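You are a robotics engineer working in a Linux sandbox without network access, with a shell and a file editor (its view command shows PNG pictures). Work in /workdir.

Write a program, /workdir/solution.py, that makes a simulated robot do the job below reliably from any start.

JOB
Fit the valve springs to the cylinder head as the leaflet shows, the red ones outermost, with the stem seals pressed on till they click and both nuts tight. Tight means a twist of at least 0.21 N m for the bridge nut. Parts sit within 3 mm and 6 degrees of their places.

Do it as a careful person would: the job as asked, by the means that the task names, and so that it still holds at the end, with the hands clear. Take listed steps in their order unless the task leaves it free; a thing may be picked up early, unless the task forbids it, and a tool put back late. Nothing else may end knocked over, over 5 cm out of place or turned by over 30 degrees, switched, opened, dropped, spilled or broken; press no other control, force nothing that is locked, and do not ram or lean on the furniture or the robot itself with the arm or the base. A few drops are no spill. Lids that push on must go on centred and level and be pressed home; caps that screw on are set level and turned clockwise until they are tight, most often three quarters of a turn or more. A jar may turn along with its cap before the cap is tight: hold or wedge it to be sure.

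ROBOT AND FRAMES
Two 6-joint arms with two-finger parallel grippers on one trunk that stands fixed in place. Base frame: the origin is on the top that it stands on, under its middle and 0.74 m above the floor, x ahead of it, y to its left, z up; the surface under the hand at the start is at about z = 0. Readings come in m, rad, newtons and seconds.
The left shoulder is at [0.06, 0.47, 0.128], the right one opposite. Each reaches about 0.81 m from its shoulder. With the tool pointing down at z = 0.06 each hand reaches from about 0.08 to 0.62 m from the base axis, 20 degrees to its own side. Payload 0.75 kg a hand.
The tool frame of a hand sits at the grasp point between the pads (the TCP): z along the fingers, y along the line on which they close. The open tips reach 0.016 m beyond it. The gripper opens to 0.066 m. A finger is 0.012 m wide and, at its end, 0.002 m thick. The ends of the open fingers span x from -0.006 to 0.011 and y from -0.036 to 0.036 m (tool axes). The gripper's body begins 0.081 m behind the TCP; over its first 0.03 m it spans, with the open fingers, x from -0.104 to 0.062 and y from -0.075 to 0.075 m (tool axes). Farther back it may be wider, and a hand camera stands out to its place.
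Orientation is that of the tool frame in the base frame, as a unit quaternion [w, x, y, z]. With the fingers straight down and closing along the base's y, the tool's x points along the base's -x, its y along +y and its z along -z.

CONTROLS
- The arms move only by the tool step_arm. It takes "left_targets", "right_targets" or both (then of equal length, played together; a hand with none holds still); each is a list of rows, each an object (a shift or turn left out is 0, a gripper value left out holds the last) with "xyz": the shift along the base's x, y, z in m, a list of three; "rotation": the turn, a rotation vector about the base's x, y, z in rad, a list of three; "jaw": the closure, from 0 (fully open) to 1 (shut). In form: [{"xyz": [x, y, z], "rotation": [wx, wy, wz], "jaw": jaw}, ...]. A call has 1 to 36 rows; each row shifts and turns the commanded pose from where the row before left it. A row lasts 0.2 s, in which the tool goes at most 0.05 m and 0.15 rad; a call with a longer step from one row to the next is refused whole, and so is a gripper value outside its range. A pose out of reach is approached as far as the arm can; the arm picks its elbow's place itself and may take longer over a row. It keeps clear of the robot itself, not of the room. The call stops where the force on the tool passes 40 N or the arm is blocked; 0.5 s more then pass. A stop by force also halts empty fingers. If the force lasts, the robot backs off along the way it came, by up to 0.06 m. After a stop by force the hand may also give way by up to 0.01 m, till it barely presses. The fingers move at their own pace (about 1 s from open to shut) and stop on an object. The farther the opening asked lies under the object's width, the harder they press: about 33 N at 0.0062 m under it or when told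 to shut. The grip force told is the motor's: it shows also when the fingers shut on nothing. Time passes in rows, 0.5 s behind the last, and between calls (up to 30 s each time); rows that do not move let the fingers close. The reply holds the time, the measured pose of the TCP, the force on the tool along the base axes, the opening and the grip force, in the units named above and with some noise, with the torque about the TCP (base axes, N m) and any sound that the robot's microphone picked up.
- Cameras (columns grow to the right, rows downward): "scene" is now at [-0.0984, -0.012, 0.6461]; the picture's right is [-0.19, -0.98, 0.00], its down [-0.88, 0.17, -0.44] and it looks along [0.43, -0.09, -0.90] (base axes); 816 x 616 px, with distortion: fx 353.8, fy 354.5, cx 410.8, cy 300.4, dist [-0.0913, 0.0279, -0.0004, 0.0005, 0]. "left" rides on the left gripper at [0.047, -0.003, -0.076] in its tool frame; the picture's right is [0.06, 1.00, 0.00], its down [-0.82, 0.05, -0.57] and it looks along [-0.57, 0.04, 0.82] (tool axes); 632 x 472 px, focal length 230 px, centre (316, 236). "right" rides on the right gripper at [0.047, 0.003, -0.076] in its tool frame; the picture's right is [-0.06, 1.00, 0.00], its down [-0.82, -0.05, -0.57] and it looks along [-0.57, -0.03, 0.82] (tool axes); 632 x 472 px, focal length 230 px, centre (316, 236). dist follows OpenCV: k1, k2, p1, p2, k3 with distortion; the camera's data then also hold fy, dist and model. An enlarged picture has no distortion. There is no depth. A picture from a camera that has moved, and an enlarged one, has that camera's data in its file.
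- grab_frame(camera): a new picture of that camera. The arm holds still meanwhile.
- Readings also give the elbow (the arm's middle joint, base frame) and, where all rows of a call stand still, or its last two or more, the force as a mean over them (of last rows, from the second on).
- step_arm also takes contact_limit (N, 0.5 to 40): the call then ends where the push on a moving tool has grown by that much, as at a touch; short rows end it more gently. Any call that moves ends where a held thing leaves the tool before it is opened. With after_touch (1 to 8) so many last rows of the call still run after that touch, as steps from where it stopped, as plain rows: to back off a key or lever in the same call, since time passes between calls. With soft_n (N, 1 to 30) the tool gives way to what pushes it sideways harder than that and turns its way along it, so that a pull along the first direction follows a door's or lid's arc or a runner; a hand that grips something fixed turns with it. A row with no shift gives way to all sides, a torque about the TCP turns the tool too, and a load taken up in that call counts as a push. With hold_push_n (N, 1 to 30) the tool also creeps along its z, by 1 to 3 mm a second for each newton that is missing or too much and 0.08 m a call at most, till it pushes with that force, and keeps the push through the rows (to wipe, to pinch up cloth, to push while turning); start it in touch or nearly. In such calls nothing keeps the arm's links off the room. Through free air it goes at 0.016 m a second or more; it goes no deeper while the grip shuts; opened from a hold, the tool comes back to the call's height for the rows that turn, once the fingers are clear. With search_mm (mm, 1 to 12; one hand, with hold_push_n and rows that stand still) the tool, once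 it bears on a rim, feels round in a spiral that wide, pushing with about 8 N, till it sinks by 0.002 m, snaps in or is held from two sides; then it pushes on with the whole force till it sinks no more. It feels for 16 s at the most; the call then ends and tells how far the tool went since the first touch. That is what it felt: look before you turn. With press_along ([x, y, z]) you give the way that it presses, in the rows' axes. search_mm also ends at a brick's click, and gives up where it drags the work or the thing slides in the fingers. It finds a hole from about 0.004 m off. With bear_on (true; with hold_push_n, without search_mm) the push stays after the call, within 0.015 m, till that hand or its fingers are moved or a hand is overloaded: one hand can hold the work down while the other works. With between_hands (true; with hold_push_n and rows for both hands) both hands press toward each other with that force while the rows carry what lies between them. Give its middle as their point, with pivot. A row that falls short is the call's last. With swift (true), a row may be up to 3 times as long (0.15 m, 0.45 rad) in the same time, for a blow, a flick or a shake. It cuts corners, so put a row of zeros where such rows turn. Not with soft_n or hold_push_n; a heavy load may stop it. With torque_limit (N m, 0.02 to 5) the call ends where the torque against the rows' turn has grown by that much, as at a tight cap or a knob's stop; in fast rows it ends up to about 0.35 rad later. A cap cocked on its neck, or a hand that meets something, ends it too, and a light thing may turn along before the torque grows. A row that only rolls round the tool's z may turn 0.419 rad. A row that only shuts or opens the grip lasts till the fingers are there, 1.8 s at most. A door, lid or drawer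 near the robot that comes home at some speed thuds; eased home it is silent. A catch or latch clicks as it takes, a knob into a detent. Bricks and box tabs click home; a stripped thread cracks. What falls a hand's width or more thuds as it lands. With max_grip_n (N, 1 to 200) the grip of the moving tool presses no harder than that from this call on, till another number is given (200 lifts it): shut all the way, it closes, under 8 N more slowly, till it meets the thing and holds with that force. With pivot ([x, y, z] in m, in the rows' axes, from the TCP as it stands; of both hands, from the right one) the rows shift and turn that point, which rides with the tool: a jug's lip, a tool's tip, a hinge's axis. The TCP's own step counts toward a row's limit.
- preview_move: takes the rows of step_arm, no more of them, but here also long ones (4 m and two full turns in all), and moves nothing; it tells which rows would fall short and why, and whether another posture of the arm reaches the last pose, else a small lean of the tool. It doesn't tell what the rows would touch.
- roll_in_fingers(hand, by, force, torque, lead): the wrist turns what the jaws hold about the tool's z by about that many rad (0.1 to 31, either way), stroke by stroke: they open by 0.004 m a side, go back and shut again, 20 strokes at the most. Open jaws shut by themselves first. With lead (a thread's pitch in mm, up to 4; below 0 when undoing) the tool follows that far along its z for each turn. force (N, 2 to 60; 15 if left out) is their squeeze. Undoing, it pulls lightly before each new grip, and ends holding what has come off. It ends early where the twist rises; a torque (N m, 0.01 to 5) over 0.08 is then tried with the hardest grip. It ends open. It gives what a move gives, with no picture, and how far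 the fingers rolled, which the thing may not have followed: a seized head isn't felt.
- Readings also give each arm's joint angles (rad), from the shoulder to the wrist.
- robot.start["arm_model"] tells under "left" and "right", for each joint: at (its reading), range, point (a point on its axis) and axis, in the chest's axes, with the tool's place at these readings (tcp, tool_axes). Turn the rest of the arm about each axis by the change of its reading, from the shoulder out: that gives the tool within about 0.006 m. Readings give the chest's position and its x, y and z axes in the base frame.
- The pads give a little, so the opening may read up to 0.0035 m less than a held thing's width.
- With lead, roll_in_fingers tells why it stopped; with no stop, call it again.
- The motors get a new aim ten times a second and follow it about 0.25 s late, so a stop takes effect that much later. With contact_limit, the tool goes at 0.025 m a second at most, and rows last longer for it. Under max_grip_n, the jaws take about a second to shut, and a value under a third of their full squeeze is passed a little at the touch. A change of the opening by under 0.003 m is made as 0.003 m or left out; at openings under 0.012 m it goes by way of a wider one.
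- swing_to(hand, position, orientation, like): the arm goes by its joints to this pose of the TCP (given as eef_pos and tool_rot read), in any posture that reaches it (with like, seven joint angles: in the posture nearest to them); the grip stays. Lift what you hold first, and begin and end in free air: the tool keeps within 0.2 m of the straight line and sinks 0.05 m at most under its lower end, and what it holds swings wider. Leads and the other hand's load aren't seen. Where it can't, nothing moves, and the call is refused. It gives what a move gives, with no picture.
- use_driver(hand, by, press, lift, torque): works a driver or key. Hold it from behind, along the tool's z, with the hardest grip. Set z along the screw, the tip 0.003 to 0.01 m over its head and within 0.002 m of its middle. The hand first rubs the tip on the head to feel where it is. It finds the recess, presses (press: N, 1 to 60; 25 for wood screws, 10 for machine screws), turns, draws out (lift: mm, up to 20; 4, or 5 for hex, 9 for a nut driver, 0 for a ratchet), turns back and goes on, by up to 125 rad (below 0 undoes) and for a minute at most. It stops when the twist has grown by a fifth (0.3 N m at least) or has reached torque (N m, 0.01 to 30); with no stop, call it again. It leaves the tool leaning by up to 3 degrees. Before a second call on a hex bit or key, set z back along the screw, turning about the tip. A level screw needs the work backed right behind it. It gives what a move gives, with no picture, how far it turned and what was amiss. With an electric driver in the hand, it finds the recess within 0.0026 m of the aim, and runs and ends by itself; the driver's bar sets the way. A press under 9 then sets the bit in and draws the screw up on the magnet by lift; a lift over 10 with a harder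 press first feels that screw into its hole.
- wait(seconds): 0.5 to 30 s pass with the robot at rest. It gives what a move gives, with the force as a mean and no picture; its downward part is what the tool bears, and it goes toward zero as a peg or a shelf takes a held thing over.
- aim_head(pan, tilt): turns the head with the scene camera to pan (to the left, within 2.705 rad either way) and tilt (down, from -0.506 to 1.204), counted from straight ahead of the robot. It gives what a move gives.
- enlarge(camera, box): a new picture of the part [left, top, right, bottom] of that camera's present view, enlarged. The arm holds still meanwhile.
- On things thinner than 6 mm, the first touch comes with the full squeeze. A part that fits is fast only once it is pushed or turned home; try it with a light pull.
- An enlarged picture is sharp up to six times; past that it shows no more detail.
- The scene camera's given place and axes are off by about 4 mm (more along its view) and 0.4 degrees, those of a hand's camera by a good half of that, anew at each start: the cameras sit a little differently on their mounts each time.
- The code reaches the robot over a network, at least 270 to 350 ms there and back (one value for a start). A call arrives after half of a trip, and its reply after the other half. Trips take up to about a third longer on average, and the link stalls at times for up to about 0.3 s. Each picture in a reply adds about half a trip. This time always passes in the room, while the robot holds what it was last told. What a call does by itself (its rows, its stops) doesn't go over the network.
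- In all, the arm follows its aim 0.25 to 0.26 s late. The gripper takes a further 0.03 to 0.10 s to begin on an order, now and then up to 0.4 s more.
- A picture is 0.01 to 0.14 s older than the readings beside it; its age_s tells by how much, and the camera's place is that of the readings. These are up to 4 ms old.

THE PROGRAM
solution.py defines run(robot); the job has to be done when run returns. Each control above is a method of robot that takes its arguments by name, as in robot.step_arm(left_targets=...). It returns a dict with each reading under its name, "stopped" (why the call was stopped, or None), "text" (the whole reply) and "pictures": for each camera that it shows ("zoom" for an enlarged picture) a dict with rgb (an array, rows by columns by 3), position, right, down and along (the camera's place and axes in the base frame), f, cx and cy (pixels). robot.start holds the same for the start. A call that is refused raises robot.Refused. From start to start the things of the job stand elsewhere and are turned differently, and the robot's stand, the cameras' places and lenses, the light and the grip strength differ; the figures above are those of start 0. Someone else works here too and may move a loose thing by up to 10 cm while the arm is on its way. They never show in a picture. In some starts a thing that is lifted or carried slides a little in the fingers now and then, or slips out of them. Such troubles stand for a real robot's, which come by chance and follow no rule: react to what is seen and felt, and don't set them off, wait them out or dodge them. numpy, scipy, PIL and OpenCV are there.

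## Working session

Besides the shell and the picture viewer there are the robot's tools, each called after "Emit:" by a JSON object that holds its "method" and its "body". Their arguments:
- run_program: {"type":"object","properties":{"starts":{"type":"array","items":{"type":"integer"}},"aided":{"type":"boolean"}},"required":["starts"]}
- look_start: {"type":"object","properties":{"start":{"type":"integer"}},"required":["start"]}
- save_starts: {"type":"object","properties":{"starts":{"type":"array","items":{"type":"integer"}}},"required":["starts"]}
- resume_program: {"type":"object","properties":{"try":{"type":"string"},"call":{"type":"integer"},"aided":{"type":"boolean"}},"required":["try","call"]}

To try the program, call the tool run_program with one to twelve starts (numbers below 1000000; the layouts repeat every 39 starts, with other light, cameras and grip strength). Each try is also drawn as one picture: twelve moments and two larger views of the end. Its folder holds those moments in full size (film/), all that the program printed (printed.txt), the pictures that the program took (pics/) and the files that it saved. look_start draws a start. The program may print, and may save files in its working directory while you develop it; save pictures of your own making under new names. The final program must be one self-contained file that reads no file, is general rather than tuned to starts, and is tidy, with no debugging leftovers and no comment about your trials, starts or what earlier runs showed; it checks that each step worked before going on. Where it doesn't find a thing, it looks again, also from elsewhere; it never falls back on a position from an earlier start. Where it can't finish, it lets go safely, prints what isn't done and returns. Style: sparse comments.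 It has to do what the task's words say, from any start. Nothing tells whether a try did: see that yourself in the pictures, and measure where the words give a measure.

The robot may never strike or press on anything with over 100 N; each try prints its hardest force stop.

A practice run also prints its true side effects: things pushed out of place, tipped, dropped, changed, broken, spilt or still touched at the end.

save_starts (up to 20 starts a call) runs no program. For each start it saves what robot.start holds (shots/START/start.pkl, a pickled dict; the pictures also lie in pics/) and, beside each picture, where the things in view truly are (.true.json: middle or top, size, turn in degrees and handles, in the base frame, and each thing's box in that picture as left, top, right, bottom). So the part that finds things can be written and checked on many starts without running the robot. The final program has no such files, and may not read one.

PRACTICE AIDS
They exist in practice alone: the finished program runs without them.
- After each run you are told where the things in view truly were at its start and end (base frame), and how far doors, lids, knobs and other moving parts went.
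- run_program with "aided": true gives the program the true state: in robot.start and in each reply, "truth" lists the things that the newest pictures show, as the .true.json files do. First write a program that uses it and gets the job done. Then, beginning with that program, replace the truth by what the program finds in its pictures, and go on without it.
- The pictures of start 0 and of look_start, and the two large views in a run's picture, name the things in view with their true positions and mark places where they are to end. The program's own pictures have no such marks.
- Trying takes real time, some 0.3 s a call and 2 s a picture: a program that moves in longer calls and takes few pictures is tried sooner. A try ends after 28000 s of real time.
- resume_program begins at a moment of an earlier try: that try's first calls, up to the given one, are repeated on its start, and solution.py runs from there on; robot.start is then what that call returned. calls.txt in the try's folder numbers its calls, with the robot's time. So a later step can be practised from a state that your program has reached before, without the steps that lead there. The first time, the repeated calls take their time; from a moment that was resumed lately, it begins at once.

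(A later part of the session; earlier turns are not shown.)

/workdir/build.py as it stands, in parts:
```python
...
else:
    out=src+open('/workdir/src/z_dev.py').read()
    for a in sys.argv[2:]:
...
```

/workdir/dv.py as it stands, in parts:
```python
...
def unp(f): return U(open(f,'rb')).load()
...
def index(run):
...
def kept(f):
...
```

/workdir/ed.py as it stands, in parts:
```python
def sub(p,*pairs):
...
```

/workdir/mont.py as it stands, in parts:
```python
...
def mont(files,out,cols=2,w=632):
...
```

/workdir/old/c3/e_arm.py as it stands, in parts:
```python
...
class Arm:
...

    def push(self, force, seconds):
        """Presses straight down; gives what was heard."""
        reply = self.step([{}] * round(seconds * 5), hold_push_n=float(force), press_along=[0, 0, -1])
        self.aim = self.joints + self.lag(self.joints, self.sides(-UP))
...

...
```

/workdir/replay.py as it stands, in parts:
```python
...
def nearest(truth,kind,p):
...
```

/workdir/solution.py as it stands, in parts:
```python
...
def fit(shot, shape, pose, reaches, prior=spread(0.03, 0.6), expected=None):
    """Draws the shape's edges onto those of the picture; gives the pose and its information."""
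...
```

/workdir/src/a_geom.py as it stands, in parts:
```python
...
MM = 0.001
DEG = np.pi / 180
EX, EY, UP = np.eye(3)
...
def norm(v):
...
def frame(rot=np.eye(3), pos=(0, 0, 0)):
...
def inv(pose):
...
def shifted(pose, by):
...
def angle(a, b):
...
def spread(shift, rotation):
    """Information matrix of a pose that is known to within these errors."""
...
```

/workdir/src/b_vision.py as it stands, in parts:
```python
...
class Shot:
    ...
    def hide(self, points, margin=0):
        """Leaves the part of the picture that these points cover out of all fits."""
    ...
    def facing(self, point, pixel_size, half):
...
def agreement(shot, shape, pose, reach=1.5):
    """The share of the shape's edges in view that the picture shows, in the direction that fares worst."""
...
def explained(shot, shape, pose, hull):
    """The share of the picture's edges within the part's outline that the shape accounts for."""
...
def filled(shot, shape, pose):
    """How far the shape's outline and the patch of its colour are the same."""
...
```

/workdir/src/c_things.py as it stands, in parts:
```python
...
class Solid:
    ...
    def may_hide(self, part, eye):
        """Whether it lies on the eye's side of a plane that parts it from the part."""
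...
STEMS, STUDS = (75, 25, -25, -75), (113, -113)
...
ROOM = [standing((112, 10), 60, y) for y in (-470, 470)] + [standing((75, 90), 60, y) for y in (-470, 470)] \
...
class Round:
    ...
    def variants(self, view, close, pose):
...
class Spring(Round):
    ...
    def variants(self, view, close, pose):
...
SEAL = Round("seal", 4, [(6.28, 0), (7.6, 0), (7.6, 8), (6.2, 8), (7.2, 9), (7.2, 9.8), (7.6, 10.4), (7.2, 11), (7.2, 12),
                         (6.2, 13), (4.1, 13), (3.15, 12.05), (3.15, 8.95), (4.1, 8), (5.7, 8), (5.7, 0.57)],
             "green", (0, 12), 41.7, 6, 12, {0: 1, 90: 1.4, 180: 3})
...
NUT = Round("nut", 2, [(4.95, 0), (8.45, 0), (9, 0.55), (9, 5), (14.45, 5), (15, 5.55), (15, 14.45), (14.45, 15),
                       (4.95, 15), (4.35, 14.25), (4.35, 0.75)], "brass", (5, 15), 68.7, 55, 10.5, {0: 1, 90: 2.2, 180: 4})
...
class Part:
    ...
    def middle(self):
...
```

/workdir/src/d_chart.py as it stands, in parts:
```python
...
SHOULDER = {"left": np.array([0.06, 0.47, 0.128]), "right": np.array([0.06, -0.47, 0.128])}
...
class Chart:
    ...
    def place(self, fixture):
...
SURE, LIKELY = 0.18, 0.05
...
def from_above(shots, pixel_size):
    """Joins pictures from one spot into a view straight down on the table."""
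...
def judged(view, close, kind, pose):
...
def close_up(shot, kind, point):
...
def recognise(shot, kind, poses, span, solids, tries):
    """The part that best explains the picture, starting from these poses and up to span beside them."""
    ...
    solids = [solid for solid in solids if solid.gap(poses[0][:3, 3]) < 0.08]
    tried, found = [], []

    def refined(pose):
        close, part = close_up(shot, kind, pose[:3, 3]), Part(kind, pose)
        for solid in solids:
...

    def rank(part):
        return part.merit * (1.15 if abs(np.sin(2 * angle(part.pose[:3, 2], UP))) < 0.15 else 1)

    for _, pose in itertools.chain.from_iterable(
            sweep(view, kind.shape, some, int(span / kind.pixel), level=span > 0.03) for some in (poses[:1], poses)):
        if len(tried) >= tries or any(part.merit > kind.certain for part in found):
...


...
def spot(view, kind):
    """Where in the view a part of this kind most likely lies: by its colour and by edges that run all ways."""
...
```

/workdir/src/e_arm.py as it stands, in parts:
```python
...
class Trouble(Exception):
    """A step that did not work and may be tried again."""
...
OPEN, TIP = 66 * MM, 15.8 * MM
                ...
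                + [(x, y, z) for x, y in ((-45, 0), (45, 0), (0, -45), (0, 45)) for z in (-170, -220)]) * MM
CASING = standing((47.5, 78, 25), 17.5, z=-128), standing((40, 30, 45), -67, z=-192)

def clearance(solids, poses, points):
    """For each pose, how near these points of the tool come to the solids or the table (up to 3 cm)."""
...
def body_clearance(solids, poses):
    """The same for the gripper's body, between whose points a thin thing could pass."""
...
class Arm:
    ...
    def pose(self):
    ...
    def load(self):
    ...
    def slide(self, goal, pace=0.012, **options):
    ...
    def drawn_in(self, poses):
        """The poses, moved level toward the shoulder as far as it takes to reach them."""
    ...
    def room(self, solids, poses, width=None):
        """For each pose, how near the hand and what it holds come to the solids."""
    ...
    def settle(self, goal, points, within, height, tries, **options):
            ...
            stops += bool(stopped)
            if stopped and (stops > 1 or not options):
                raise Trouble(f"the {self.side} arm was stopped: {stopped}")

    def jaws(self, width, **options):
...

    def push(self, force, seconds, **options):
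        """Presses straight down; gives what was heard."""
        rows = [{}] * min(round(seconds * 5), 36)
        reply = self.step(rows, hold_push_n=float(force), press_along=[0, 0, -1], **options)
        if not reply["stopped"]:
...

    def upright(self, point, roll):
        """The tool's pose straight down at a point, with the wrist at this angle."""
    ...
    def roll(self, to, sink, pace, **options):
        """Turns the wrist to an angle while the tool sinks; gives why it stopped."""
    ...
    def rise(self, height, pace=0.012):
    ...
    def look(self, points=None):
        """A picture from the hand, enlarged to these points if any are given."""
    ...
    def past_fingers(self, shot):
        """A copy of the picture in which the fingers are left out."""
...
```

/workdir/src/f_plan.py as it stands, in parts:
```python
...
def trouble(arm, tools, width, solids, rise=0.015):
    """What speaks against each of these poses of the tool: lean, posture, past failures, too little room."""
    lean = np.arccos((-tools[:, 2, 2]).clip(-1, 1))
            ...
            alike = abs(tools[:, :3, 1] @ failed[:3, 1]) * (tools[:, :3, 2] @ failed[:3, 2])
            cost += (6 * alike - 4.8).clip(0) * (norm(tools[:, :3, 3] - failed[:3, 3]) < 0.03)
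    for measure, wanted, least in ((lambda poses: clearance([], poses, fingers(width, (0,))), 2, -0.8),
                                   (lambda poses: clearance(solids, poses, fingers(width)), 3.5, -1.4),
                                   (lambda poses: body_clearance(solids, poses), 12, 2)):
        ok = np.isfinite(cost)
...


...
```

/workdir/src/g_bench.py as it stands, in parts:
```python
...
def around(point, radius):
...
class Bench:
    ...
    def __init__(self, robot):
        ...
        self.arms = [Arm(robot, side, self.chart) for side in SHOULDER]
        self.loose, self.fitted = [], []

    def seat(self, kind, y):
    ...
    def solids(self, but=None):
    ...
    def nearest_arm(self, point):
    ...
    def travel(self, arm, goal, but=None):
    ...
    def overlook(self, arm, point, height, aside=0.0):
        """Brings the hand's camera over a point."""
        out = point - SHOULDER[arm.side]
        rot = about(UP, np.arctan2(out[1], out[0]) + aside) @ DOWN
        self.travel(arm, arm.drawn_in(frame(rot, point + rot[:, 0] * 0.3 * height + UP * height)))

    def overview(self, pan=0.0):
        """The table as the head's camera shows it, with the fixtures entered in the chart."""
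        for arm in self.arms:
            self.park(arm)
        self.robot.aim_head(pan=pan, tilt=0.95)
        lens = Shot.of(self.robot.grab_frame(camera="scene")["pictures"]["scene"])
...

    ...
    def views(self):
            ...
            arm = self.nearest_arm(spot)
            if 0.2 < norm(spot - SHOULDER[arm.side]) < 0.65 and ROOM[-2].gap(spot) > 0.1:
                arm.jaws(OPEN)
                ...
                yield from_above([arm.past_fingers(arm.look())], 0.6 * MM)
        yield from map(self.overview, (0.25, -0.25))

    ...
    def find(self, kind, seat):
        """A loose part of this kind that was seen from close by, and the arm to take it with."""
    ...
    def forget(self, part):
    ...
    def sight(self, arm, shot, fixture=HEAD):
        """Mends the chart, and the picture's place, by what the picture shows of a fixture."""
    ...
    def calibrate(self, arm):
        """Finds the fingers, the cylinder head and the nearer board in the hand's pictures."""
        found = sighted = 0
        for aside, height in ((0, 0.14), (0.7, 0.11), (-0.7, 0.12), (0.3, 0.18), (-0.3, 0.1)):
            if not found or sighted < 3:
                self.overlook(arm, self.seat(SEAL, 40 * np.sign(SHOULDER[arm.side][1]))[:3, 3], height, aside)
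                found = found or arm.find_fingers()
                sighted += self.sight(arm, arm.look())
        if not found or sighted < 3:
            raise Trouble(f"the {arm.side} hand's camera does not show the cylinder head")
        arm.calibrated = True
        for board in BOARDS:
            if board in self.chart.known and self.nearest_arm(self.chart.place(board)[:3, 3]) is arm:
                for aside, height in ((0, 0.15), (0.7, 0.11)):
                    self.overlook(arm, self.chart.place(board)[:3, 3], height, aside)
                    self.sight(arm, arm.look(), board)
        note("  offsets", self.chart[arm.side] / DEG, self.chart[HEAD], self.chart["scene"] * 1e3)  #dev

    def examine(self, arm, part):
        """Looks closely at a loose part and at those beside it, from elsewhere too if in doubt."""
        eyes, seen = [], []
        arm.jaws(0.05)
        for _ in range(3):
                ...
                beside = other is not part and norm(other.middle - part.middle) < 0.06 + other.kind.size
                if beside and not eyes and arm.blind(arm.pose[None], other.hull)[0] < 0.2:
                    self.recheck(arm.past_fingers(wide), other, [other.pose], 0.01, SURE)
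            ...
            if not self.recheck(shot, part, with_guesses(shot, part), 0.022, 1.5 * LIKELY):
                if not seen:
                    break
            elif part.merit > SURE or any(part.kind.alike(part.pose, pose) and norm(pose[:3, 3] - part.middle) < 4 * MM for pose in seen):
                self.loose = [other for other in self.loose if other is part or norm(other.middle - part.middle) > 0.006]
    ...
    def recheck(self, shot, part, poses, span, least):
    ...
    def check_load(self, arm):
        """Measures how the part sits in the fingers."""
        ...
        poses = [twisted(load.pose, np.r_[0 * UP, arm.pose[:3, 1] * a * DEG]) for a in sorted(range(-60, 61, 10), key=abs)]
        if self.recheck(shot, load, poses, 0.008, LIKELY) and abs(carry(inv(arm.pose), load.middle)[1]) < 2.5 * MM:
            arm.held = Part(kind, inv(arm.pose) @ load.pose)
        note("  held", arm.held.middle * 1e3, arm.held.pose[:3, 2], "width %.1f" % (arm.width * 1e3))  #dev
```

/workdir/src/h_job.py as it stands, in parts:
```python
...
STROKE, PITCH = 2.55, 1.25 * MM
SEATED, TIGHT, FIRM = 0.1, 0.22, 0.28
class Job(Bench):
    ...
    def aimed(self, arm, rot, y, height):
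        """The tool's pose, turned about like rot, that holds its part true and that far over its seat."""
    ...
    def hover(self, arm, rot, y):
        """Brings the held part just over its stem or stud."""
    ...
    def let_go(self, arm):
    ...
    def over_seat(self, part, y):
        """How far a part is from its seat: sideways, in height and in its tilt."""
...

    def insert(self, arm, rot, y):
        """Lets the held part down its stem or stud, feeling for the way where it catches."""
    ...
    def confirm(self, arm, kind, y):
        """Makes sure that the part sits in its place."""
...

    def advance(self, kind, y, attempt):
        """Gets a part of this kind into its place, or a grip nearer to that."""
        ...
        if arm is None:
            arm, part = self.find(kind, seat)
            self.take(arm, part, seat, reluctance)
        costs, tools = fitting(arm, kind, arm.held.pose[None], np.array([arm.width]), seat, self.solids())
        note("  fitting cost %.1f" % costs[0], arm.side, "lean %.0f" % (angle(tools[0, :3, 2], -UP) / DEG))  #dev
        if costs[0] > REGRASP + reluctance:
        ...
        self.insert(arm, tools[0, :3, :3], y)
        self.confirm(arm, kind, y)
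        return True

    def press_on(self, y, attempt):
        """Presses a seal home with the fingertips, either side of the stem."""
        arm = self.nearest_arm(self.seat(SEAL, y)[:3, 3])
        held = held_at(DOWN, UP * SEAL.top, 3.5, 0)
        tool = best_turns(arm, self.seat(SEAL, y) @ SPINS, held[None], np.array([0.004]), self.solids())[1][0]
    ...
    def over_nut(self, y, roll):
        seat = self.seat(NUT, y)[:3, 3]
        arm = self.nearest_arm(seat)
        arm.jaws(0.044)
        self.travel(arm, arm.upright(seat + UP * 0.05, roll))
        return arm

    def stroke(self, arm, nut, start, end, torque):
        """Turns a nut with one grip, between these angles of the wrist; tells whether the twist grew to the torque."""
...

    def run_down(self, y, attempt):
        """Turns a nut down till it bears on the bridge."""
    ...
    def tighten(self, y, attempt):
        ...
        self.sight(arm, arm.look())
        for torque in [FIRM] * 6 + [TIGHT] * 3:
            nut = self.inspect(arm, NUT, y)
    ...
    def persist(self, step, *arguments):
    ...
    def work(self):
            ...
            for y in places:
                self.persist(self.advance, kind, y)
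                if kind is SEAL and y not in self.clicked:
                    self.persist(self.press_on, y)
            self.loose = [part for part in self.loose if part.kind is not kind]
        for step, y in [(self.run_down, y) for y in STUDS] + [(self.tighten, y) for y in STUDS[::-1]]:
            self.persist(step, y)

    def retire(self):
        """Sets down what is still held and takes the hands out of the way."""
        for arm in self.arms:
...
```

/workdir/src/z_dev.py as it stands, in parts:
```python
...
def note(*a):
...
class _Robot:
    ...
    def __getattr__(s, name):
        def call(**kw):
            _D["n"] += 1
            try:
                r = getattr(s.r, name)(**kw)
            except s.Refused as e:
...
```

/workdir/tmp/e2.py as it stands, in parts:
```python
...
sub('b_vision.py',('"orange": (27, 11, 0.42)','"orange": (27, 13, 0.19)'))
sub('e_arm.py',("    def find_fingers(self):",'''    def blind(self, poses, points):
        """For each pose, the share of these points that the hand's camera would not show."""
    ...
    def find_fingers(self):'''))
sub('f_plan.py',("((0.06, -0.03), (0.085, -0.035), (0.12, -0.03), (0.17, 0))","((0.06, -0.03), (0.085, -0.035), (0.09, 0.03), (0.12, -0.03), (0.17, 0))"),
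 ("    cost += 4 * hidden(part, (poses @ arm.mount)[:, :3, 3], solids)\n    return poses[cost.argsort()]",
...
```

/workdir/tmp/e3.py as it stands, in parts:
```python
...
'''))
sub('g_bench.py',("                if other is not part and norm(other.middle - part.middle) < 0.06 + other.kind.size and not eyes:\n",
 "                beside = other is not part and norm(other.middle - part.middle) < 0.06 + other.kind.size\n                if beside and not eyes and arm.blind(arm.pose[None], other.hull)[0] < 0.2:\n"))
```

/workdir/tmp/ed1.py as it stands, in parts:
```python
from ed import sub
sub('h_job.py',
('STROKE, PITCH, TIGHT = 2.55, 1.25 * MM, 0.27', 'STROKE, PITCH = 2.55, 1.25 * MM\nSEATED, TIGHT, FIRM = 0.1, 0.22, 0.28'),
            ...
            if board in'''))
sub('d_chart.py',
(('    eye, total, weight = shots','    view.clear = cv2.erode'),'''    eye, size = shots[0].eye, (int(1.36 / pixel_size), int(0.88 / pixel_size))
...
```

View /workdir/tmp/m.png

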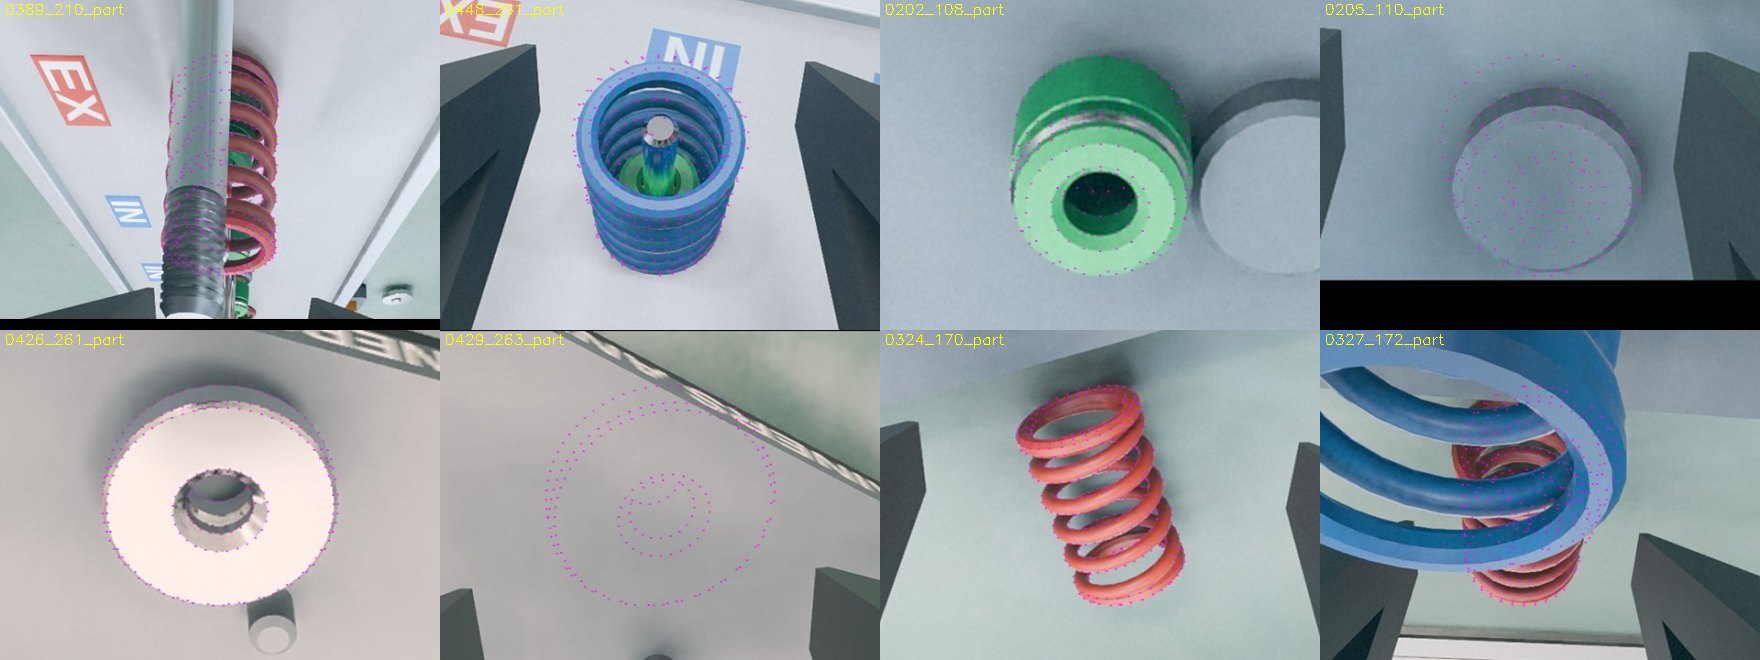

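```bash
cd /workdir && cat > tmp/e4.py <<'E'
from ed import sub
sub('d_chart.py',(("    def refined(pose):","    def rank(part):"),'''    def refined(pose, vary=True):
        close, part = close_up(shot, kind, pose[:3, 3]), Part(kind, pose)
        for solid in solids:
            if solid.may_hide(part, shot.eye):
                close.hide(solid.corners, 2)
        return [judged(view, close, kind, fit(close, kind.detail, variant, (4, 2.5, 2, 1.5, 1.5), spread(0.006, 0.2))[0])
                for variant in (kind.variants(view, close, pose) if vary else [pose])]

'''),
 ("    tried, found = [], []\n\n    def refined","\n    def refined"),
 ("    for _, pose in itertools.chain.from_iterable(\n","    tried, found = [], refined(poses[0], False)\n    for _, pose in itertools.chain.from_iterable(\n"))
sub('e_arm.py',("CASING =","SIGHT = np.linspace((39, 0, -60), (15, 0, -10), 8) * MM\nCASING ="),
 ("            if stopped and (stops > 1 or not options):\n                raise Trouble(f\"the {self.side} arm was stopped: {stopped}\")",
  "            if stopped and (stops > 1 or not options) or norm(self.force) > 26:\n                raise Trouble(f\"the {self.side} hand met something\")"),
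 ("    def push(self, force, seconds, **options):","    def push(self, force, seconds):"),
 ("press_along=[0, 0, -1], **options)","press_along=[0, 0, -1])"))
sub('f_plan.py',("(6 * alike - 4.8)","(9 * alike - 7.2)"),
 ("(lambda poses: body_clearance(solids, poses), 12, 2)):","(lambda poses: body_clearance(solids, poses), 12, 2),\n                                   (lambda poses: clearance(solids, poses, SIGHT).clip(4 * MM), 10, 0)):"),
 ("lean, posture, past failures, too little room.","lean, posture, past failures, little room, a blocked view."))
sub('g_bench.py',
 ("        self.loose, self.fitted = [], []\n","        self.loose, self.fitted, self.poor_views = [], [], []\n"),
 ('"""Brings the hand\'s camera over a point."""','"""Brings the hand\'s camera over a point, if there is room."""'),
 ("        self.travel(arm, arm.drawn_in(frame(rot, point + rot[:, 0] * 0.3 * height + UP * height)))\n",
  "        goal = arm.drawn_in(frame(rot, point + rot[:, 0] * 0.3 * height + UP * height))\n        if arm.room(self.solids(), goal[None], OPEN)[0] < 0.012:\n            return False\n        self.travel(arm, goal)\n        return True\n"),
 (("            if 0.2 < norm(spot - SHOULDER[arm.side]) < 0.65","        yield from map(self.overview"),'''            reached = 0.2 < norm(spot - SHOULDER[arm.side]) < 0.65 and ROOM[-2].gap(spot) > 0.1
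            if reached and self.overlook(arm, spot, 0.13 + 0.04 * (abs(spot[1]) < 0.2)):
                arm.jaws(OPEN)
                yield from_above([arm.past_fingers(arm.look())], 0.6 * MM)
'''),
 ("""            if not found or sighted < 3:
                self.overlook(arm, self.seat(SEAL, 40 * np.sign(SHOULDER[arm.side][1]))[:3, 3], height, aside)
""","""            if (not found or sighted < 3) and self.overlook(arm, point, height, aside):
"""),
 ("        found = sighted = 0\n","        point, found, sighted = self.seat(SEAL, 40 * np.sign(SHOULDER[arm.side][1]))[:3, 3], False, 0\n"),
 ("""                    self.overlook(arm, self.chart.place(board)[:3, 3], height, aside)
                    self.sight(arm, arm.look(), board)""","""                    if self.overlook(arm, self.chart.place(board)[:3, 3], height, aside):
                        self.sight(arm, arm.look(), board)"""),
 ("        eyes, seen = [], []\n","        seen, eyes = [], [eye for eye, point in self.poor_views if norm(point - part.middle) < 0.02]\n"),
 ("if beside and not eyes and","if beside and not seen and"),
 ("                if not seen:\n                    break\n","                self.poor_views.append((shot.eye, part.middle))\n                if not seen:\n                    break\n"),
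 (("        if self.recheck(shot, load, poses, 0.008, LIKELY)","        note(\"  held\""),'''        if self.recheck(shot, load, poses, 0.008, LIKELY):
            held = Part(kind, inv(arm.pose) @ load.pose)
            if abs(held.middle[1]) < 2.5 * MM and (load.merit > SURE or norm(held.middle - arm.held.middle) < 3 * MM):
                arm.held = held
'''))
sub('h_job.py',
 (("    def insert(self, arm, rot, y):","    def advance(self"),'''    def sits(self, part, y):
        aside, height, tilt = self.over_seat(part, y)
        return aside < 2.6 * MM and -3 * MM < height < part.kind.slack and tilt < (10 if part.kind is SEAL else 5.5) * DEG

    def insert(self, arm, rot, y):
        """Lets the held part down its stem or stud."""
        kind = arm.held.kind
        arm.shunned.append(self.aimed(arm, rot, y, 0))
        self.hover(arm, rot, y)
        checkpoint(self, "hover_%s%d" % (kind.name[:3], y), rot=rot, y=y)  #dev
        height = kind.entry - kind.seat - 4 * MM
        arm.slide(self.aimed(arm, rot, y, height), 0.003)
        for force in (3, 5.5, 7.5):
            heard = arm.push(force, 1 + height / 0.014) + (arm.push(2, 0.8) if force > 3 else "")
            if "snap" in heard and kind is SEAL:
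                self.clicked.add(y)
            self.sight(arm, arm.look())
            self.check_load(arm)
            aside, height, tilt = self.over_seat(arm.load, y)
            if aside > 4.5 * MM or tilt > 12 * DEG:
                break
            if height < kind.slack:
                return self.let_go(arm)
        raise Trouble(f"a {kind.name} did not go on")

    def inspect(self, arm, kind, y, height=0.0):
        """The part on this stem or stud; if it does not sit right, it counts as loose again."""
        self.fitted = [place for place in self.fitted if place != (kind, y)]
        part = Part(kind, shifted(self.seat(kind, y), UP * height))
        self.loose.insert(0, part)
        shot = arm.past_fingers(arm.look(around(part.middle, kind.size + 0.012)))
        truth(kind.name, self.seat(kind, y)[:3, 3])  #dev
        if not (self.recheck(shot, part, [part.pose], 0.01, 1.5 * LIKELY) and self.accept(part, y)):
            raise Trouble(f"a {kind.name} does not sit right")
        return part

    def accept(self, part, y):
        """Counts a part as fitted if it sits right."""
        aside, height, tilt = self.over_seat(part, y)
        kind = part.kind
        if aside > 2.6 * MM or not -3 * MM < height < kind.slack or tilt > (10 if kind is SEAL else 5.5) * DEG:
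            return False
        self.forget(part)
        self.fitted.append((kind, y))
        return True

'''),
 (("    def sits(self, part, y):","    def insert(self"),""),
 ("            arm, part = self.find(kind, seat)\n","            arm, part = self.find(kind, seat)\n            if self.accept(part, y):\n                return True\n"),
 ("        self.confirm(arm, kind, y)\n        return True\n",'''        self.sight(arm, arm.look())
        self.inspect(arm, kind, y, 7.5 * MM * (kind is NUT))
        return True

    def ensure(self, kind, y):
        if (kind, y) not in self.fitted:
            self.persist(self.advance, kind, y)
'''),
 ("        arm = self.nearest_arm(self.seat(SEAL, y)[:3, 3])\n","        self.ensure(SEAL, y)\n        arm = self.nearest_arm(self.seat(SEAL, y)[:3, 3])\n"),
 ("        seat = self.seat(NUT, y)[:3, 3]\n","        self.ensure(NUT, y)\n        seat = self.seat(NUT, y)[:3, 3]\n"),
 ("        self.travel(arm, arm.upright(seat + UP * 0.05, roll))\n","        self.travel(arm, arm.upright(seat + UP * 0.05, roll))\n        self.sight(arm, arm.look())\n"),
 (("    def run_down(self, y, attempt):","        for torque in [FIRM]"),'''    def run_down(self, y, gap, attempt):
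        """Turns a nut down to this gap over the bridge, or till it bears."""
        arm, height = self.over_nut(y, -STROKE), 4 * MM
        for _ in range(12):
            nut = self.inspect(arm, NUT, y, height)
            height = self.over_seat(nut, y)[1]
            end, low = min((height - gap) / PITCH * 2 * np.pi - STROKE, STROKE), height < 2.5 * MM
            stopped = end > 1.5 - STROKE and self.stroke(arm, nut, -STROKE, end, SEATED if low else TIGHT)
            if stopped and not low:
                self.stroke(arm, nut, arm.joints[5], -STROKE, FIRM)
                break
            if stopped or end < STROKE:
                arm.rise(0.035, 0.008)
                return True
            arm.roll(-STROKE, -MM, 0.142)
            height -= STROKE / np.pi * PITCH
        raise Trouble("a nut does not go down its stud")

    def tighten(self, y, attempt):
        """Tightens a nut in strokes too short for the fingers to roll off it."""
        if attempt:
            self.run_down(y, -3 * MM, attempt)
        arm = self.over_nut(y, 0)
'''),
 ("                    for arm in self.arms:\n                        arm.shunned = []\n","                    for arm in self.arms:\n                        arm.shunned, self.poor_views = [], []\n"),
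 ("                self.persist(self.advance, kind, y)\n                if kind is SEAL","                self.ensure(kind, y)\n                if kind is SEAL"),
 (("        for step, y in [(self.run_down","\n    def retire"),'''        # A nut that bore on the bridge while the other was still high would tip it.
        for y, gap in zip(STUDS + STUDS[:1], (MM, -3 * MM, -3 * MM)):
            self.persist(self.run_down, y, gap)
        for y in STUDS:
            self.persist(self.tighten, y)
'''))
sub('z_dev.py',('            _D["n"] += 1\n','            _D["n"] += 1\n            if _D["clock"] > 2700: raise RuntimeError("dev time cap")\n'))
E
./py tmp/e4.py && ./py build.py dev && time ./py replay.py 022_start1 zoom | cut -c1-130
```

```text
2038 lines
0 022/1/0073_026 seal 0.17 [320.9 -125.2 100.7] t0 true t 0 err [-4.1 -0.2 -0.3] f1364 
1 022/1/0076_029 seal 0.12 [320.6 -124.4 85.4] t1 true t 1 err [-4.4 -0.4 -0.6] f1357 
2 022/1/0112_046 seal 0.07 [305.9 93.1 28.0] t87 true t 94 err [ -1.1  -5.9 -10. ] f1382 BAD
3 022/1/0115_048 seal 0.08 [109.9 -2.5 19.7] t81 true t 89 err [ -6.1   2.5 -11.3] f1382 BAD
4 022/1/0124_050 seal 0.15 [107.1 -7.1 -17.6] t6 true t 180 err [-10.9   5.9 -24.6] f1080 BAD
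5 022/1/0128_052 seal 0.13 [117.8 -18.3 -14.5] t24 true t 180 err [ -0.2  -5.3 -21.5] f1117 BAD
6 022/1/0152_062 seal 0.08 [70.6 -160.8 6.5] t89 true t 90 err [-2.4 -4.8 -0.5] f1145 
7 022/1/0156_064 seal 0.17 [71.1 -160.3 7.8] t90 true t 90 err [-1.9 -4.3  0.8] f1075 
8 022/1/0179_077 seal 0.17 [322.2 -74.1 97.4] t0 true t 1 err [-2.8 -0.1 -0.6] f1243 
9 022/1/0182_080 seal 0.10 [322.9 -74.1 85.1] t1 true t 1 err [-2.1  0.9 -0.9] f1237 
10 022/1/0327_171 red spring 0.04 [424.7 189.2 13.9] t93 true t 90 err [-1.3 -0.8  0.9] f751 
11 022/1/0338_178 red spring 0.26 [424.6 191.5 9.8] t90 true t 90 err [-1.4  1.5 -3.2] f1381 BAD
12 022/1/0386_206 red spring 0.32 [323.9 25.1 91.5] t0 true t None err None f747 BAD
13 022/1/0448_246 blue spring 0.28 [323.6 -24.0 91.2] t0 true t None err None f816 BAD
14 022/1/0453_255 retainer 0.48 [302.6 -471.6 20.6] t1 true t None err None f953 BAD
15 022/1/0456_257 retainer 0.40 [303.0 -471.5 19.8] t1 true t None err None f933 BAD
16 022/1/0460_259 retainer 0.43 [301.3 -471.2 47.3] t1 true t None err None f976 BAD
17 022/1/0463_262 retainer 0.43 [325.8 21.7 135.4] t0 true t None err None f1066 BAD
18 022/1/0466_265 retainer 0.41 [323.7 25.0 126.1] t0 true t None err None f1070 BAD
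19 022/10/0144_073 seal 0.04 [70.6 260.9 29.9] t90 true t 90 err [-1.4  1.9 -1.1] f1271 
20 022/10/0152_076 seal 0.16 [68.5 256.8 7.8] t90 true t 90 err [-0.5 -0.2  0.8] f1132 
21 022/10/0159_081 seal 0.16 [68.8 256.2 8.3] t90 true t 90 err [-0.2 -0.8  1.3] f1179 
22 022/10/0165_083 seal 0.15 [68.1 257.4 37.1] t90 true t 90 err [-0.9 -1.6  0.1] f1263 
23 022/10/0168_086 seal 0.13 [222.8 73.5 136.2] t0 true t 0 err [-1.2 -0.5 -0.8] f1264 
24 022/10/0171_089 seal 0.05 [222.1 74.2 127.5] t5 true t 5 err [-1.9 -0.8 -0.5] f1285 
25 022/10/0175_092 seal 0.04 [223.3 73.8 102.8] t5 true t 5 err [-1.7 -1.2 -0.2] f1285 
26 022/10/0178_095 seal 0.03 [223.3 73.8 86.6] t6 true t 5 err [-1.7 -1.2  0.6] f1287 
27 022/10/0205_109 seal 0.00 [261.0 401.8 21.9] t6 true t 0 err [28.  -6.2  0.9] f1168 BAD
28 022/10/0212_114 seal 0.04 [237.2 404.5 22.0] t58 true t 0 err [ 4.2 -3.5  1. ] f1108 BAD
29 022/10/0256_130 seal 0.18 [223.5 123.8 99.9] t0 true t 1 err [-1.5 -1.2 -0.1] f1300 
30 022/10/0259_133 seal 0.17 [223.4 123.2 85.7] t1 true t 1 err [-1.6 -1.8 -0.3] f1304 
31 022/10/0382_203 red spring 0.04 [223.9 123.4 110.9] t180 true t 0 err [-1.1 -2.6 -1.1] f665 
32 022/10/0385_206 red spring 0.01 [224.8 119.9 92.4] t179 true t 0 err [-1.2 -4.1  0.4] f666 
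33 022/10/0389_209 red spring 0.09 [223.7 122.5 91.5] t0 true t 0 err [-1.3 -1.5 -0.5] f552 
34 022/10/0479_269 blue spring 0.27 [223.4 23.6 91.7] t0 true t None err None f906 BAD
35 022/10/0483_272 blue spring 0.33 [314.2 238.9 19.8] t0 true t None err None f750 BAD
36 022/10/0486_274 blue spring 0.39 [314.0 238.6 19.5] t0 true t None err None f797 BAD
37 022/10/0493_276 blue spring 0.36 [313.8 238.0 48.5] t0 true t None err None f743 BAD
38 022/10/0496_279 blue spring 0.28 [226.7 70.8 156.1] t1 true t None err None f764 BAD
39 022/10/0500_282 blue spring 0.36 [223.7 74.6 138.2] t0 true t None err None f787 BAD
40 022/10/0505_285 blue spring 0.32 [223.8 74.7 99.0] t1 true t None err None f786 BAD
41 022/10/0512_291 blue spring 0.32 [224.2 73.7 91.3] t0 true t None err None f814 BAD
42 022/10/0517_296 retainer 0.49 [256.1 -268.7 20.7] t1 true t None err None f1023 BAD
43 022/10/0520_298 retainer 0.41 [257.2 -270.2 19.3] t0 true t None err None f1039 BAD
44 022/10/0525_300 retainer 0.42 [257.7 -271.4 47.3] t1 true t None err None f1097 BAD
45 022/10/0528_303 retainer 0.41 [225.3 124.3 136.7] t0 true t None err None f1087 BAD
46 022/10/0531_306 retainer 0.38 [222.7 123.1 122.1] t0 true t None err None f1086 BAD
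47 022/13/0063_030 seal 0.15 [327.0 -124.2 92.3] t0 true t 0 err [ 3.   0.8 -0.7] f1293 
48 022/13/0106_057 seal 0.15 [327.3 -74.7 94.2] t0 true t 0 err [ 2.3  1.3 -0.8] f1303 
49 022/13/0170_095 seal 0.07 [411.4 160.9 10.3] t92 true t 90 err [-0.6  1.9  3.3] f1072 BAD
50 022/13/0189_102 seal 0.02 [409.2 161.4 11.3] t115 true t 90 err [-2.8  2.4  4.3] f1072 BAD
51 022/13/0196_107 seal 0.07 [412.7 160.4 8.3] t90 true t 90 err [0.7 1.4 1.3] f1068 
52 022/13/0209_112 seal 0.07 [413.0 160.3 8.2] t90 true t 90 err [1.  1.3 1.2] f1069 
53 022/13/0221_119 seal 0.08 [411.3 161.0 11.3] t92 true t 90 err [-0.7  2.   4.3] f1076 BAD
54 022/13/0225_122 seal 0.12 [414.4 159.7 8.1] t90 true t 90 err [2.4 0.7 1.1] f1276 
55 022/13/0251_135 seal 0.12 [150.1 159.2 7.7] t90 true t 90 err [3.1 0.2 0.7] f1182 
56 022/13/0257_137 seal 0.16 [149.9 158.8 36.9] t90 true t 90 err [ 2.9 -0.2  0.9] f1260 
57 022/13/0263_143 seal 0.05 [325.9 25.5 125.9] t0 true t 0 err [ 0.9  0.5 -0.1] f1251 
58 022/13/0267_146 seal 0.00 [326.2 23.6 102.5] t1 true t 0 err [ 1.2 -1.4 -0.5] f1251 
59 022/13/0270_149 seal 0.00 [326.3 24.1 85.3] t1 true t 1 err [ 1.3 -0.9 -0.7] f1254 
60 022/13/0274_152 seal 0.02 [325.7 23.6 84.8] t1 true t 0 err [ 0.7 -1.4 -1.2] f998 
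61 022/13/0441_266 retainer 0.42 [323.7 25.6 138.3] t1 true t None err None f1067 BAD
62 022/13/0445_269 retainer 0.39 [324.4 25.5 123.7] t0 true t None err None f1068 BAD
63 022/13/0455_275 retainer 0.45 [324.5 25.0 112.3] t0 true t None err None f897 BAD
64 022/13/0459_280 retainer 0.53 [270.2 -509.1 5.9] t0 true t None err None f1009 BAD
65 022/13/0462_282 retainer 0.42 [270.6 -509.5 5.7] t0 true t None err None f1018 BAD
66 022/13/0470_284 retainer 0.42 [269.4 -507.6 34.4] t1 true t None err None f1090 BAD
67 022/13/0473_287 retainer 0.45 [326.1 -25.7 136.1] t0 true t None err None f1124 BAD
68 022/13/0476_290 retainer 0.38 [324.3 -25.7 121.5] t0 true t None err None f1125 BAD
69 022/13/0521_319 retainer 0.03 [544.9 -650.1 3.5] t91 true t 0 err [ 179.9 -285.1   -7.5] f989 BAD
70 022/13/0540_321 retainer 0.03 [641.5 -661.9 20.8] t29 true t 0 err [ 276.5 -296.9    9.8] f1073 BAD
71 022/13/0544_323 retainer 0.03 [543.1 -658.9 -9.5] t50 true t 0 err [ 178.1 -293.9  -20.5] f961 BAD
72 022/13/0551_325 retainer 0.02 [482.9 -654.9 -7.8] t82 true t 0 err [ 117.9 -289.9  -18.8] f980 BAD
73 022/13/0555_330 retainer 0.04 [446.9 -523.7 -16.2] t65 true t 0 err [  81.9 -158.7  -27.2] f1010 BAD
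74 022/13/0562_334 retainer 0.05 [684.1 -648.8 -4.0] t88 true t 0 err [ 319.1 -283.8  -15. ] f1269 BAD
75 022/13/0566_336 retainer 0.03 [634.1 -650.3 9.8] t42 true t 0 err [ 269.1 -285.3   -1.2] f1049 BAD
76 022/13/0573_340 retainer 0.03 [484.8 -654.5 -14.0] t86 true t 0 err [ 119.8 -289.5  -25. ] f1041 BAD
77 022/13/0577_342 retainer 0.03 [552.1 -655.1 -9.5] t91 true t 0 err [ 187.1 -290.1  -20.5] f971 BAD
78 022/13/0600_359 retainer 0.08 [324.2 -125.3 124.7] t0 true t 7 err [ 1.2  8.7 -3.3] f1132 BAD
79 022/13/0610_363 retainer 0.09 [324.0 -125.3 126.5] t15 true t 49 err [ 4.  21.7  4.5] f1279 BAD
seal 124 merit min 0.00 med 0.25 err [-0.6 -0.4  0. ] [2.  1.4 0.7] tilt 0.6 max 1.2 0.5s
red spring 65 merit min 0.01 med 0.28 err [-0.3 -1.1 -0.6] [1.5 1.1 0.6] tilt 0.4 max 2.9 0.7s
blue spring 41 merit min 0.20 med 0.30 err [ 0.  -0.4 -0.6] [1.5 1.1 0.5] tilt 0.3 max 0.8 0.6s
retainer 76 merit min 0.21 med 0.42 err [-0.9 -0.6  0.5] [2.  1.3 0.5] tilt 0.4 max 0.9 0.2s
nut 163 merit min 0.26 med 0.30 err [ 0.7  1.  -0.7] [0.7 0.6 0.3] tilt 0.1 max 0.9 0.2s
real	1m40.153s
user	3m16.049s
sys	0m0.695s
```

```bash
cd /workdir && grep -E "^ *(171|175|178|18[0-9]) .*(recheck|TROU)" runs/022_start10/log.txt | cut -c1-100; grep -E "^ *(170|189|196|209|221|263|267|270|27[3-9]) .*(recheck|TROU)" runs/022_start13/log.txt | cut -c1-100; ./py - <<'E'
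from dv import *
fs=[glob.glob('runs/022_start%d/dr/%04d_*part.jpg'%(k,n))[-1] for k,n in ((10,171),(10,175),(10,178),(10,144),(10,212),(13,263),(13,267),(13,274),(13,170),(13,189),(13,196),(13,221),(1,112),(1,115),(1,124),(1,152))]
mont(fs,'tmp/m.png',4,440)
E
```

```text
 171   319   recheck seal 0.05 [222.1 74.2 127.5] t5 moved [-1.45  0.96  0.67]
 175   327   recheck seal 0.04 [223.3 73.8 102.8] t5 moved [-1.42  0.91  0.66]
 178   333   recheck seal 0.03 [223.3 73.8 86.6] t6 moved [-1.48  0.9   0.82]
 182   338   recheck seal 0.22 [223.4 73.5 85.9] t0 moved [0.11 0.06 1.4 ]
 170   348   recheck seal 0.07 [411.4 160.9 10.3] t92 moved [-1.88  1.48  0.31]
 189   375   recheck seal 0.02 [409.2 161.4 11.3] t115 moved [  6.49   5.31 -11.62]
 196   386   recheck seal 0.07 [412.7 160.4 8.3] t90 moved [ 0.34 -0.02 -0.63]
 209   409   recheck seal 0.07 [413.0 160.3 8.2] t90 moved [0.1  0.78 0.54]
 221   439   recheck seal 0.08 [411.3 161.0 11.3] t92 moved [ 5.58 19.37 -7.21]
 263   514   recheck seal 0.05 [325.9 25.5 125.9] t0 moved [-0.12  0.07 -0.14]
 267   522   recheck seal 0.00 [326.2 17.2 109.7] t12 moved [-0.17 -8.07  6.25]
 270   529   recheck seal 0.00 [325.2 31.8 86.2] t33 moved [-1.2   6.62  0.53]
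 274   535   recheck seal 0.02 [325.7 23.6 84.8] t1 moved [-0.42 -1.91  0.3 ]
 278   542   recheck seal 0.28 [326.2 25.1 85.6] t1 moved [ 0.13 -0.43  1.07]
```

View /workdir/tmp/m.png

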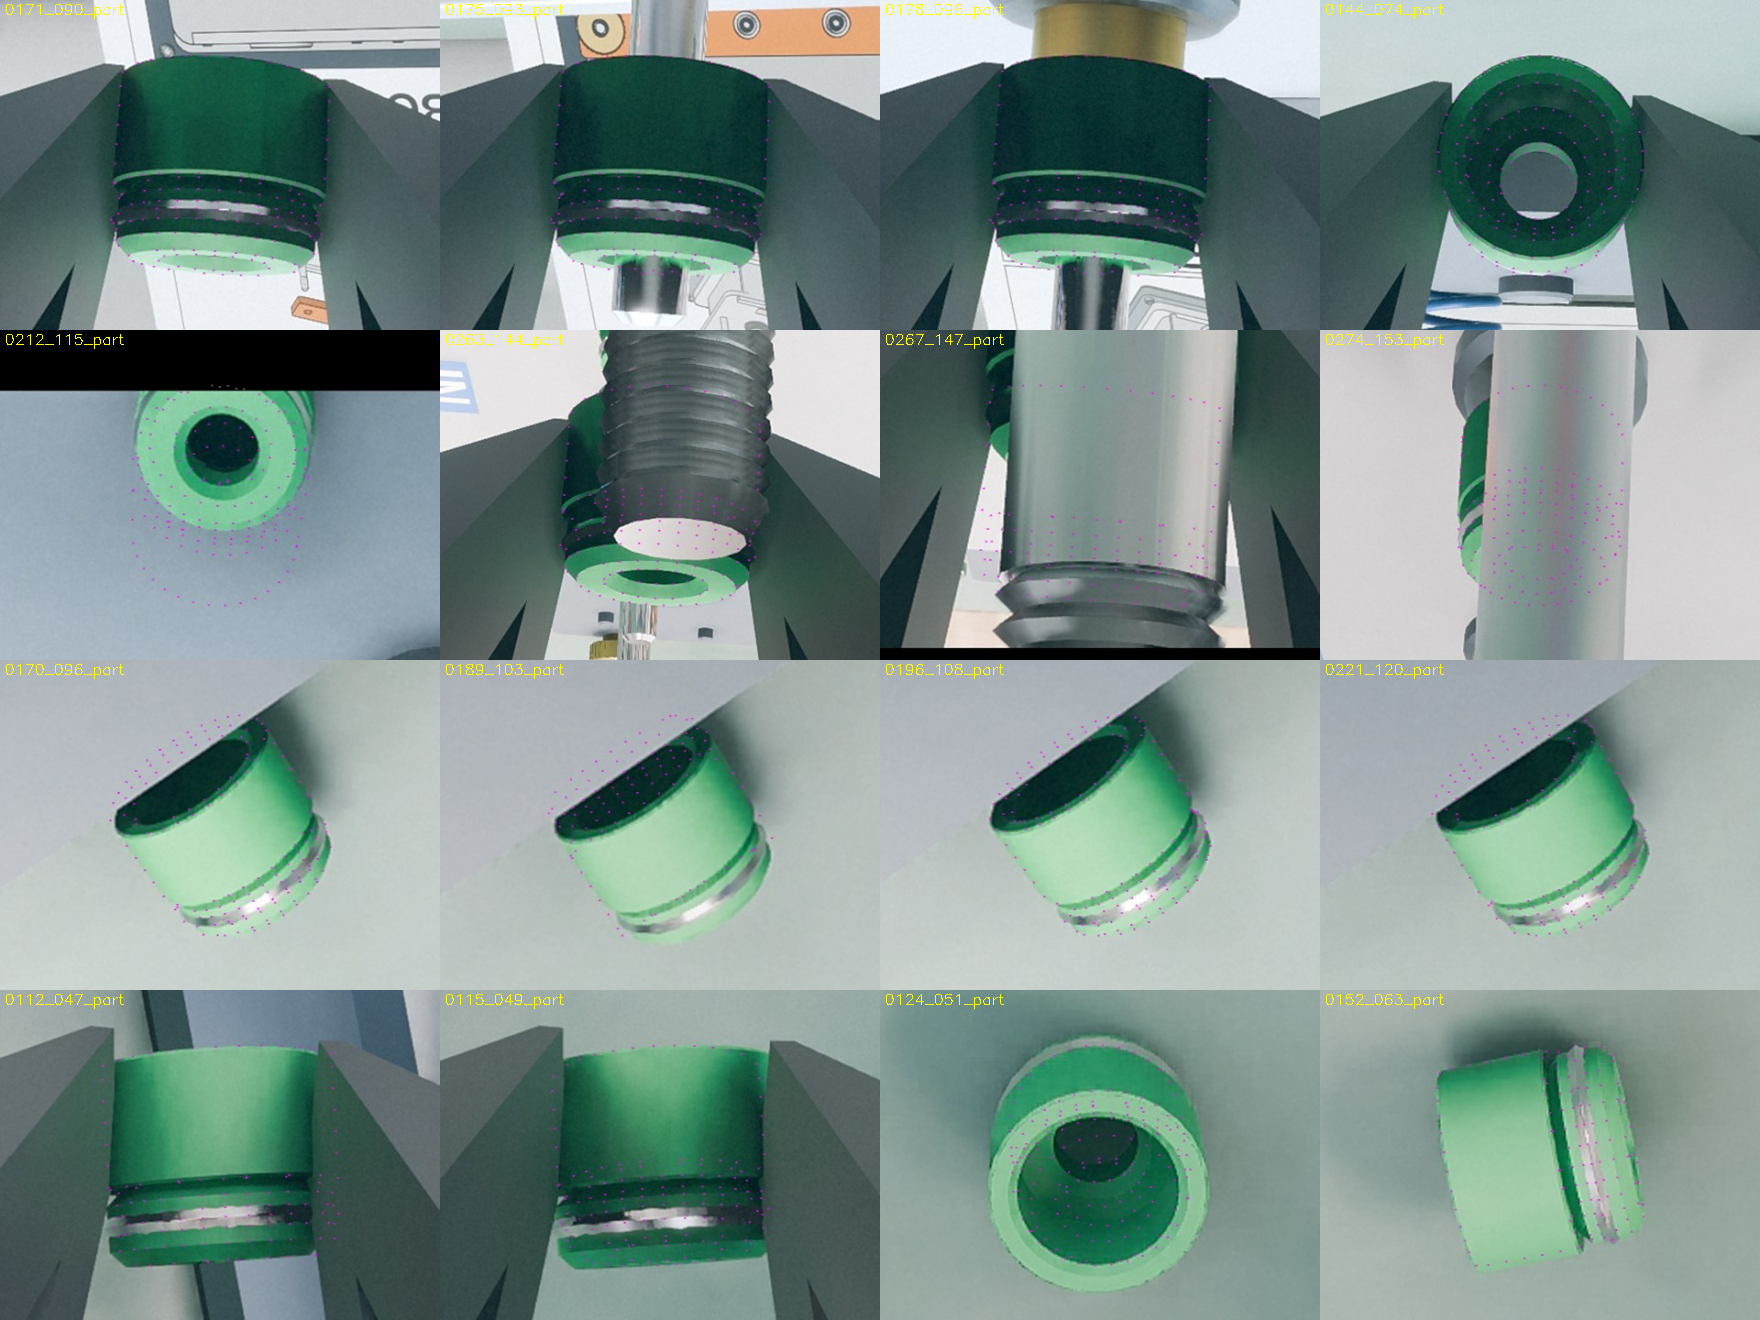

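```bash
cd /workdir && cat > tmp/s1.py <<'E'
from dv import *
import dv, multiprocessing as mp
from replay import nearest
fs=[f for f in sorted(glob.glob('runs/022*/keep/*recheck.pkl')) if unp(f)[6][0].kind is SEAL and unp(f)[1]>260]
for r in set(f.split('/keep/')[0] for f in fs): index(r)
def job(f):
    shot,truth,part,poses,span,solids=kept(f)
    seen=recognise(shot,SEAL,poses,span,solids,8); tt=nearest(truth,SEAL,seen.middle)
    if tt is None: return None
    e=(seen.middle-tt['centre'])*1e3; d=abs(angle(seen.pose[:3,2],UP)/DEG-tt['tilt']); ok=d<4 and abs(e[2])<2.5 and norm(e)<16
    view=shot.facing(seen.middle,SEAL.pixel,span+1.3*SEAL.size); close=close_up(shot,SEAL,seen.middle)
    return f,ok,agreement(close,SEAL.detail,seen.pose),explained(close,SEAL.detail,seen.pose,SEAL.hull),filled(view,SEAL.shape,seen.pose),view.rgb,view.clear,view.f,view.centre,view.pose,seen.pose
with mp.Pool(2) as P: R=[r for r in P.map(job,fs,4) if r]
pickle.dump(R,open('tmp/seals.pkl','wb'))
v=np.array([r[2:5] for r in R if r[1]]); print(len(v),np.percentile(v,(2,10,25,50,90),axis=0).T)
for r in R:
    if not r[1] or r[2]*r[3]*r[4]<0.1: print(r[0][5:-12].replace('_start','/').replace('/keep',''),r[1],np.round(r[2:5],2))
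E
time ./py tmp/s1.py
```

```text
295 [[0.29  0.425 0.48  0.537 0.644]
 [0.608 0.652 0.677 0.758 0.791]
 [0.127 0.439 0.595 0.744 0.859]]
022/1/0112_046 False [0.17 0.54 0.74]
022/1/0115_048 False [0.2  0.48 0.71]
022/1/0124_050 False [0.23 0.7  0.91]
022/1/0128_052 False [0.28 0.67 0.72]
022/1/0152_062 True [0.32 0.75 0.3 ]
022/1/0182_080 True [0.37 0.75 0.32]
022/10/0144_073 True [0.4  0.76 0.11]
022/10/0171_089 True [0.43 0.75 0.14]
022/10/0175_092 True [0.42 0.75 0.11]
022/10/0178_095 True [0.36 0.74 0.1 ]
022/10/0205_109 False [0.01 0.37 0.  ]
022/10/0212_114 False [0.16 0.51 0.51]
022/13/0170_095 False [0.44 0.6  0.22]
022/13/0189_102 False [0.19 0.48 0.22]
022/13/0196_107 True [0.39 0.72 0.25]
022/13/0209_112 True [0.37 0.7  0.23]
022/13/0221_119 False [0.44 0.61 0.22]
022/13/0263_143 True [0.36 0.59 0.13]
022/13/0267_146 True [0.03 0.43 0.01]
022/13/0270_149 True [0.04 0.42 0.01]
022/13/0274_152 True [0.05 0.56 0.07]
022/2/0144_077 False [0.23 0.56 0.49]
022/31/0065_028 True [0.42 0.73 0.21]
022/31/0111_056 True [0.45 0.68 0.29]
022/4/0080_030 True [0.35 0.58 0.44]
022/4/0086_033 True [0.17 0.58 0.28]
022/4/0089_036 True [0.17 0.61 0.24]
022/6/0063_028 True [0.49 0.67 0.3 ]
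real	1m17.326s
user	2m28.454s
sys	0m0.688s
```

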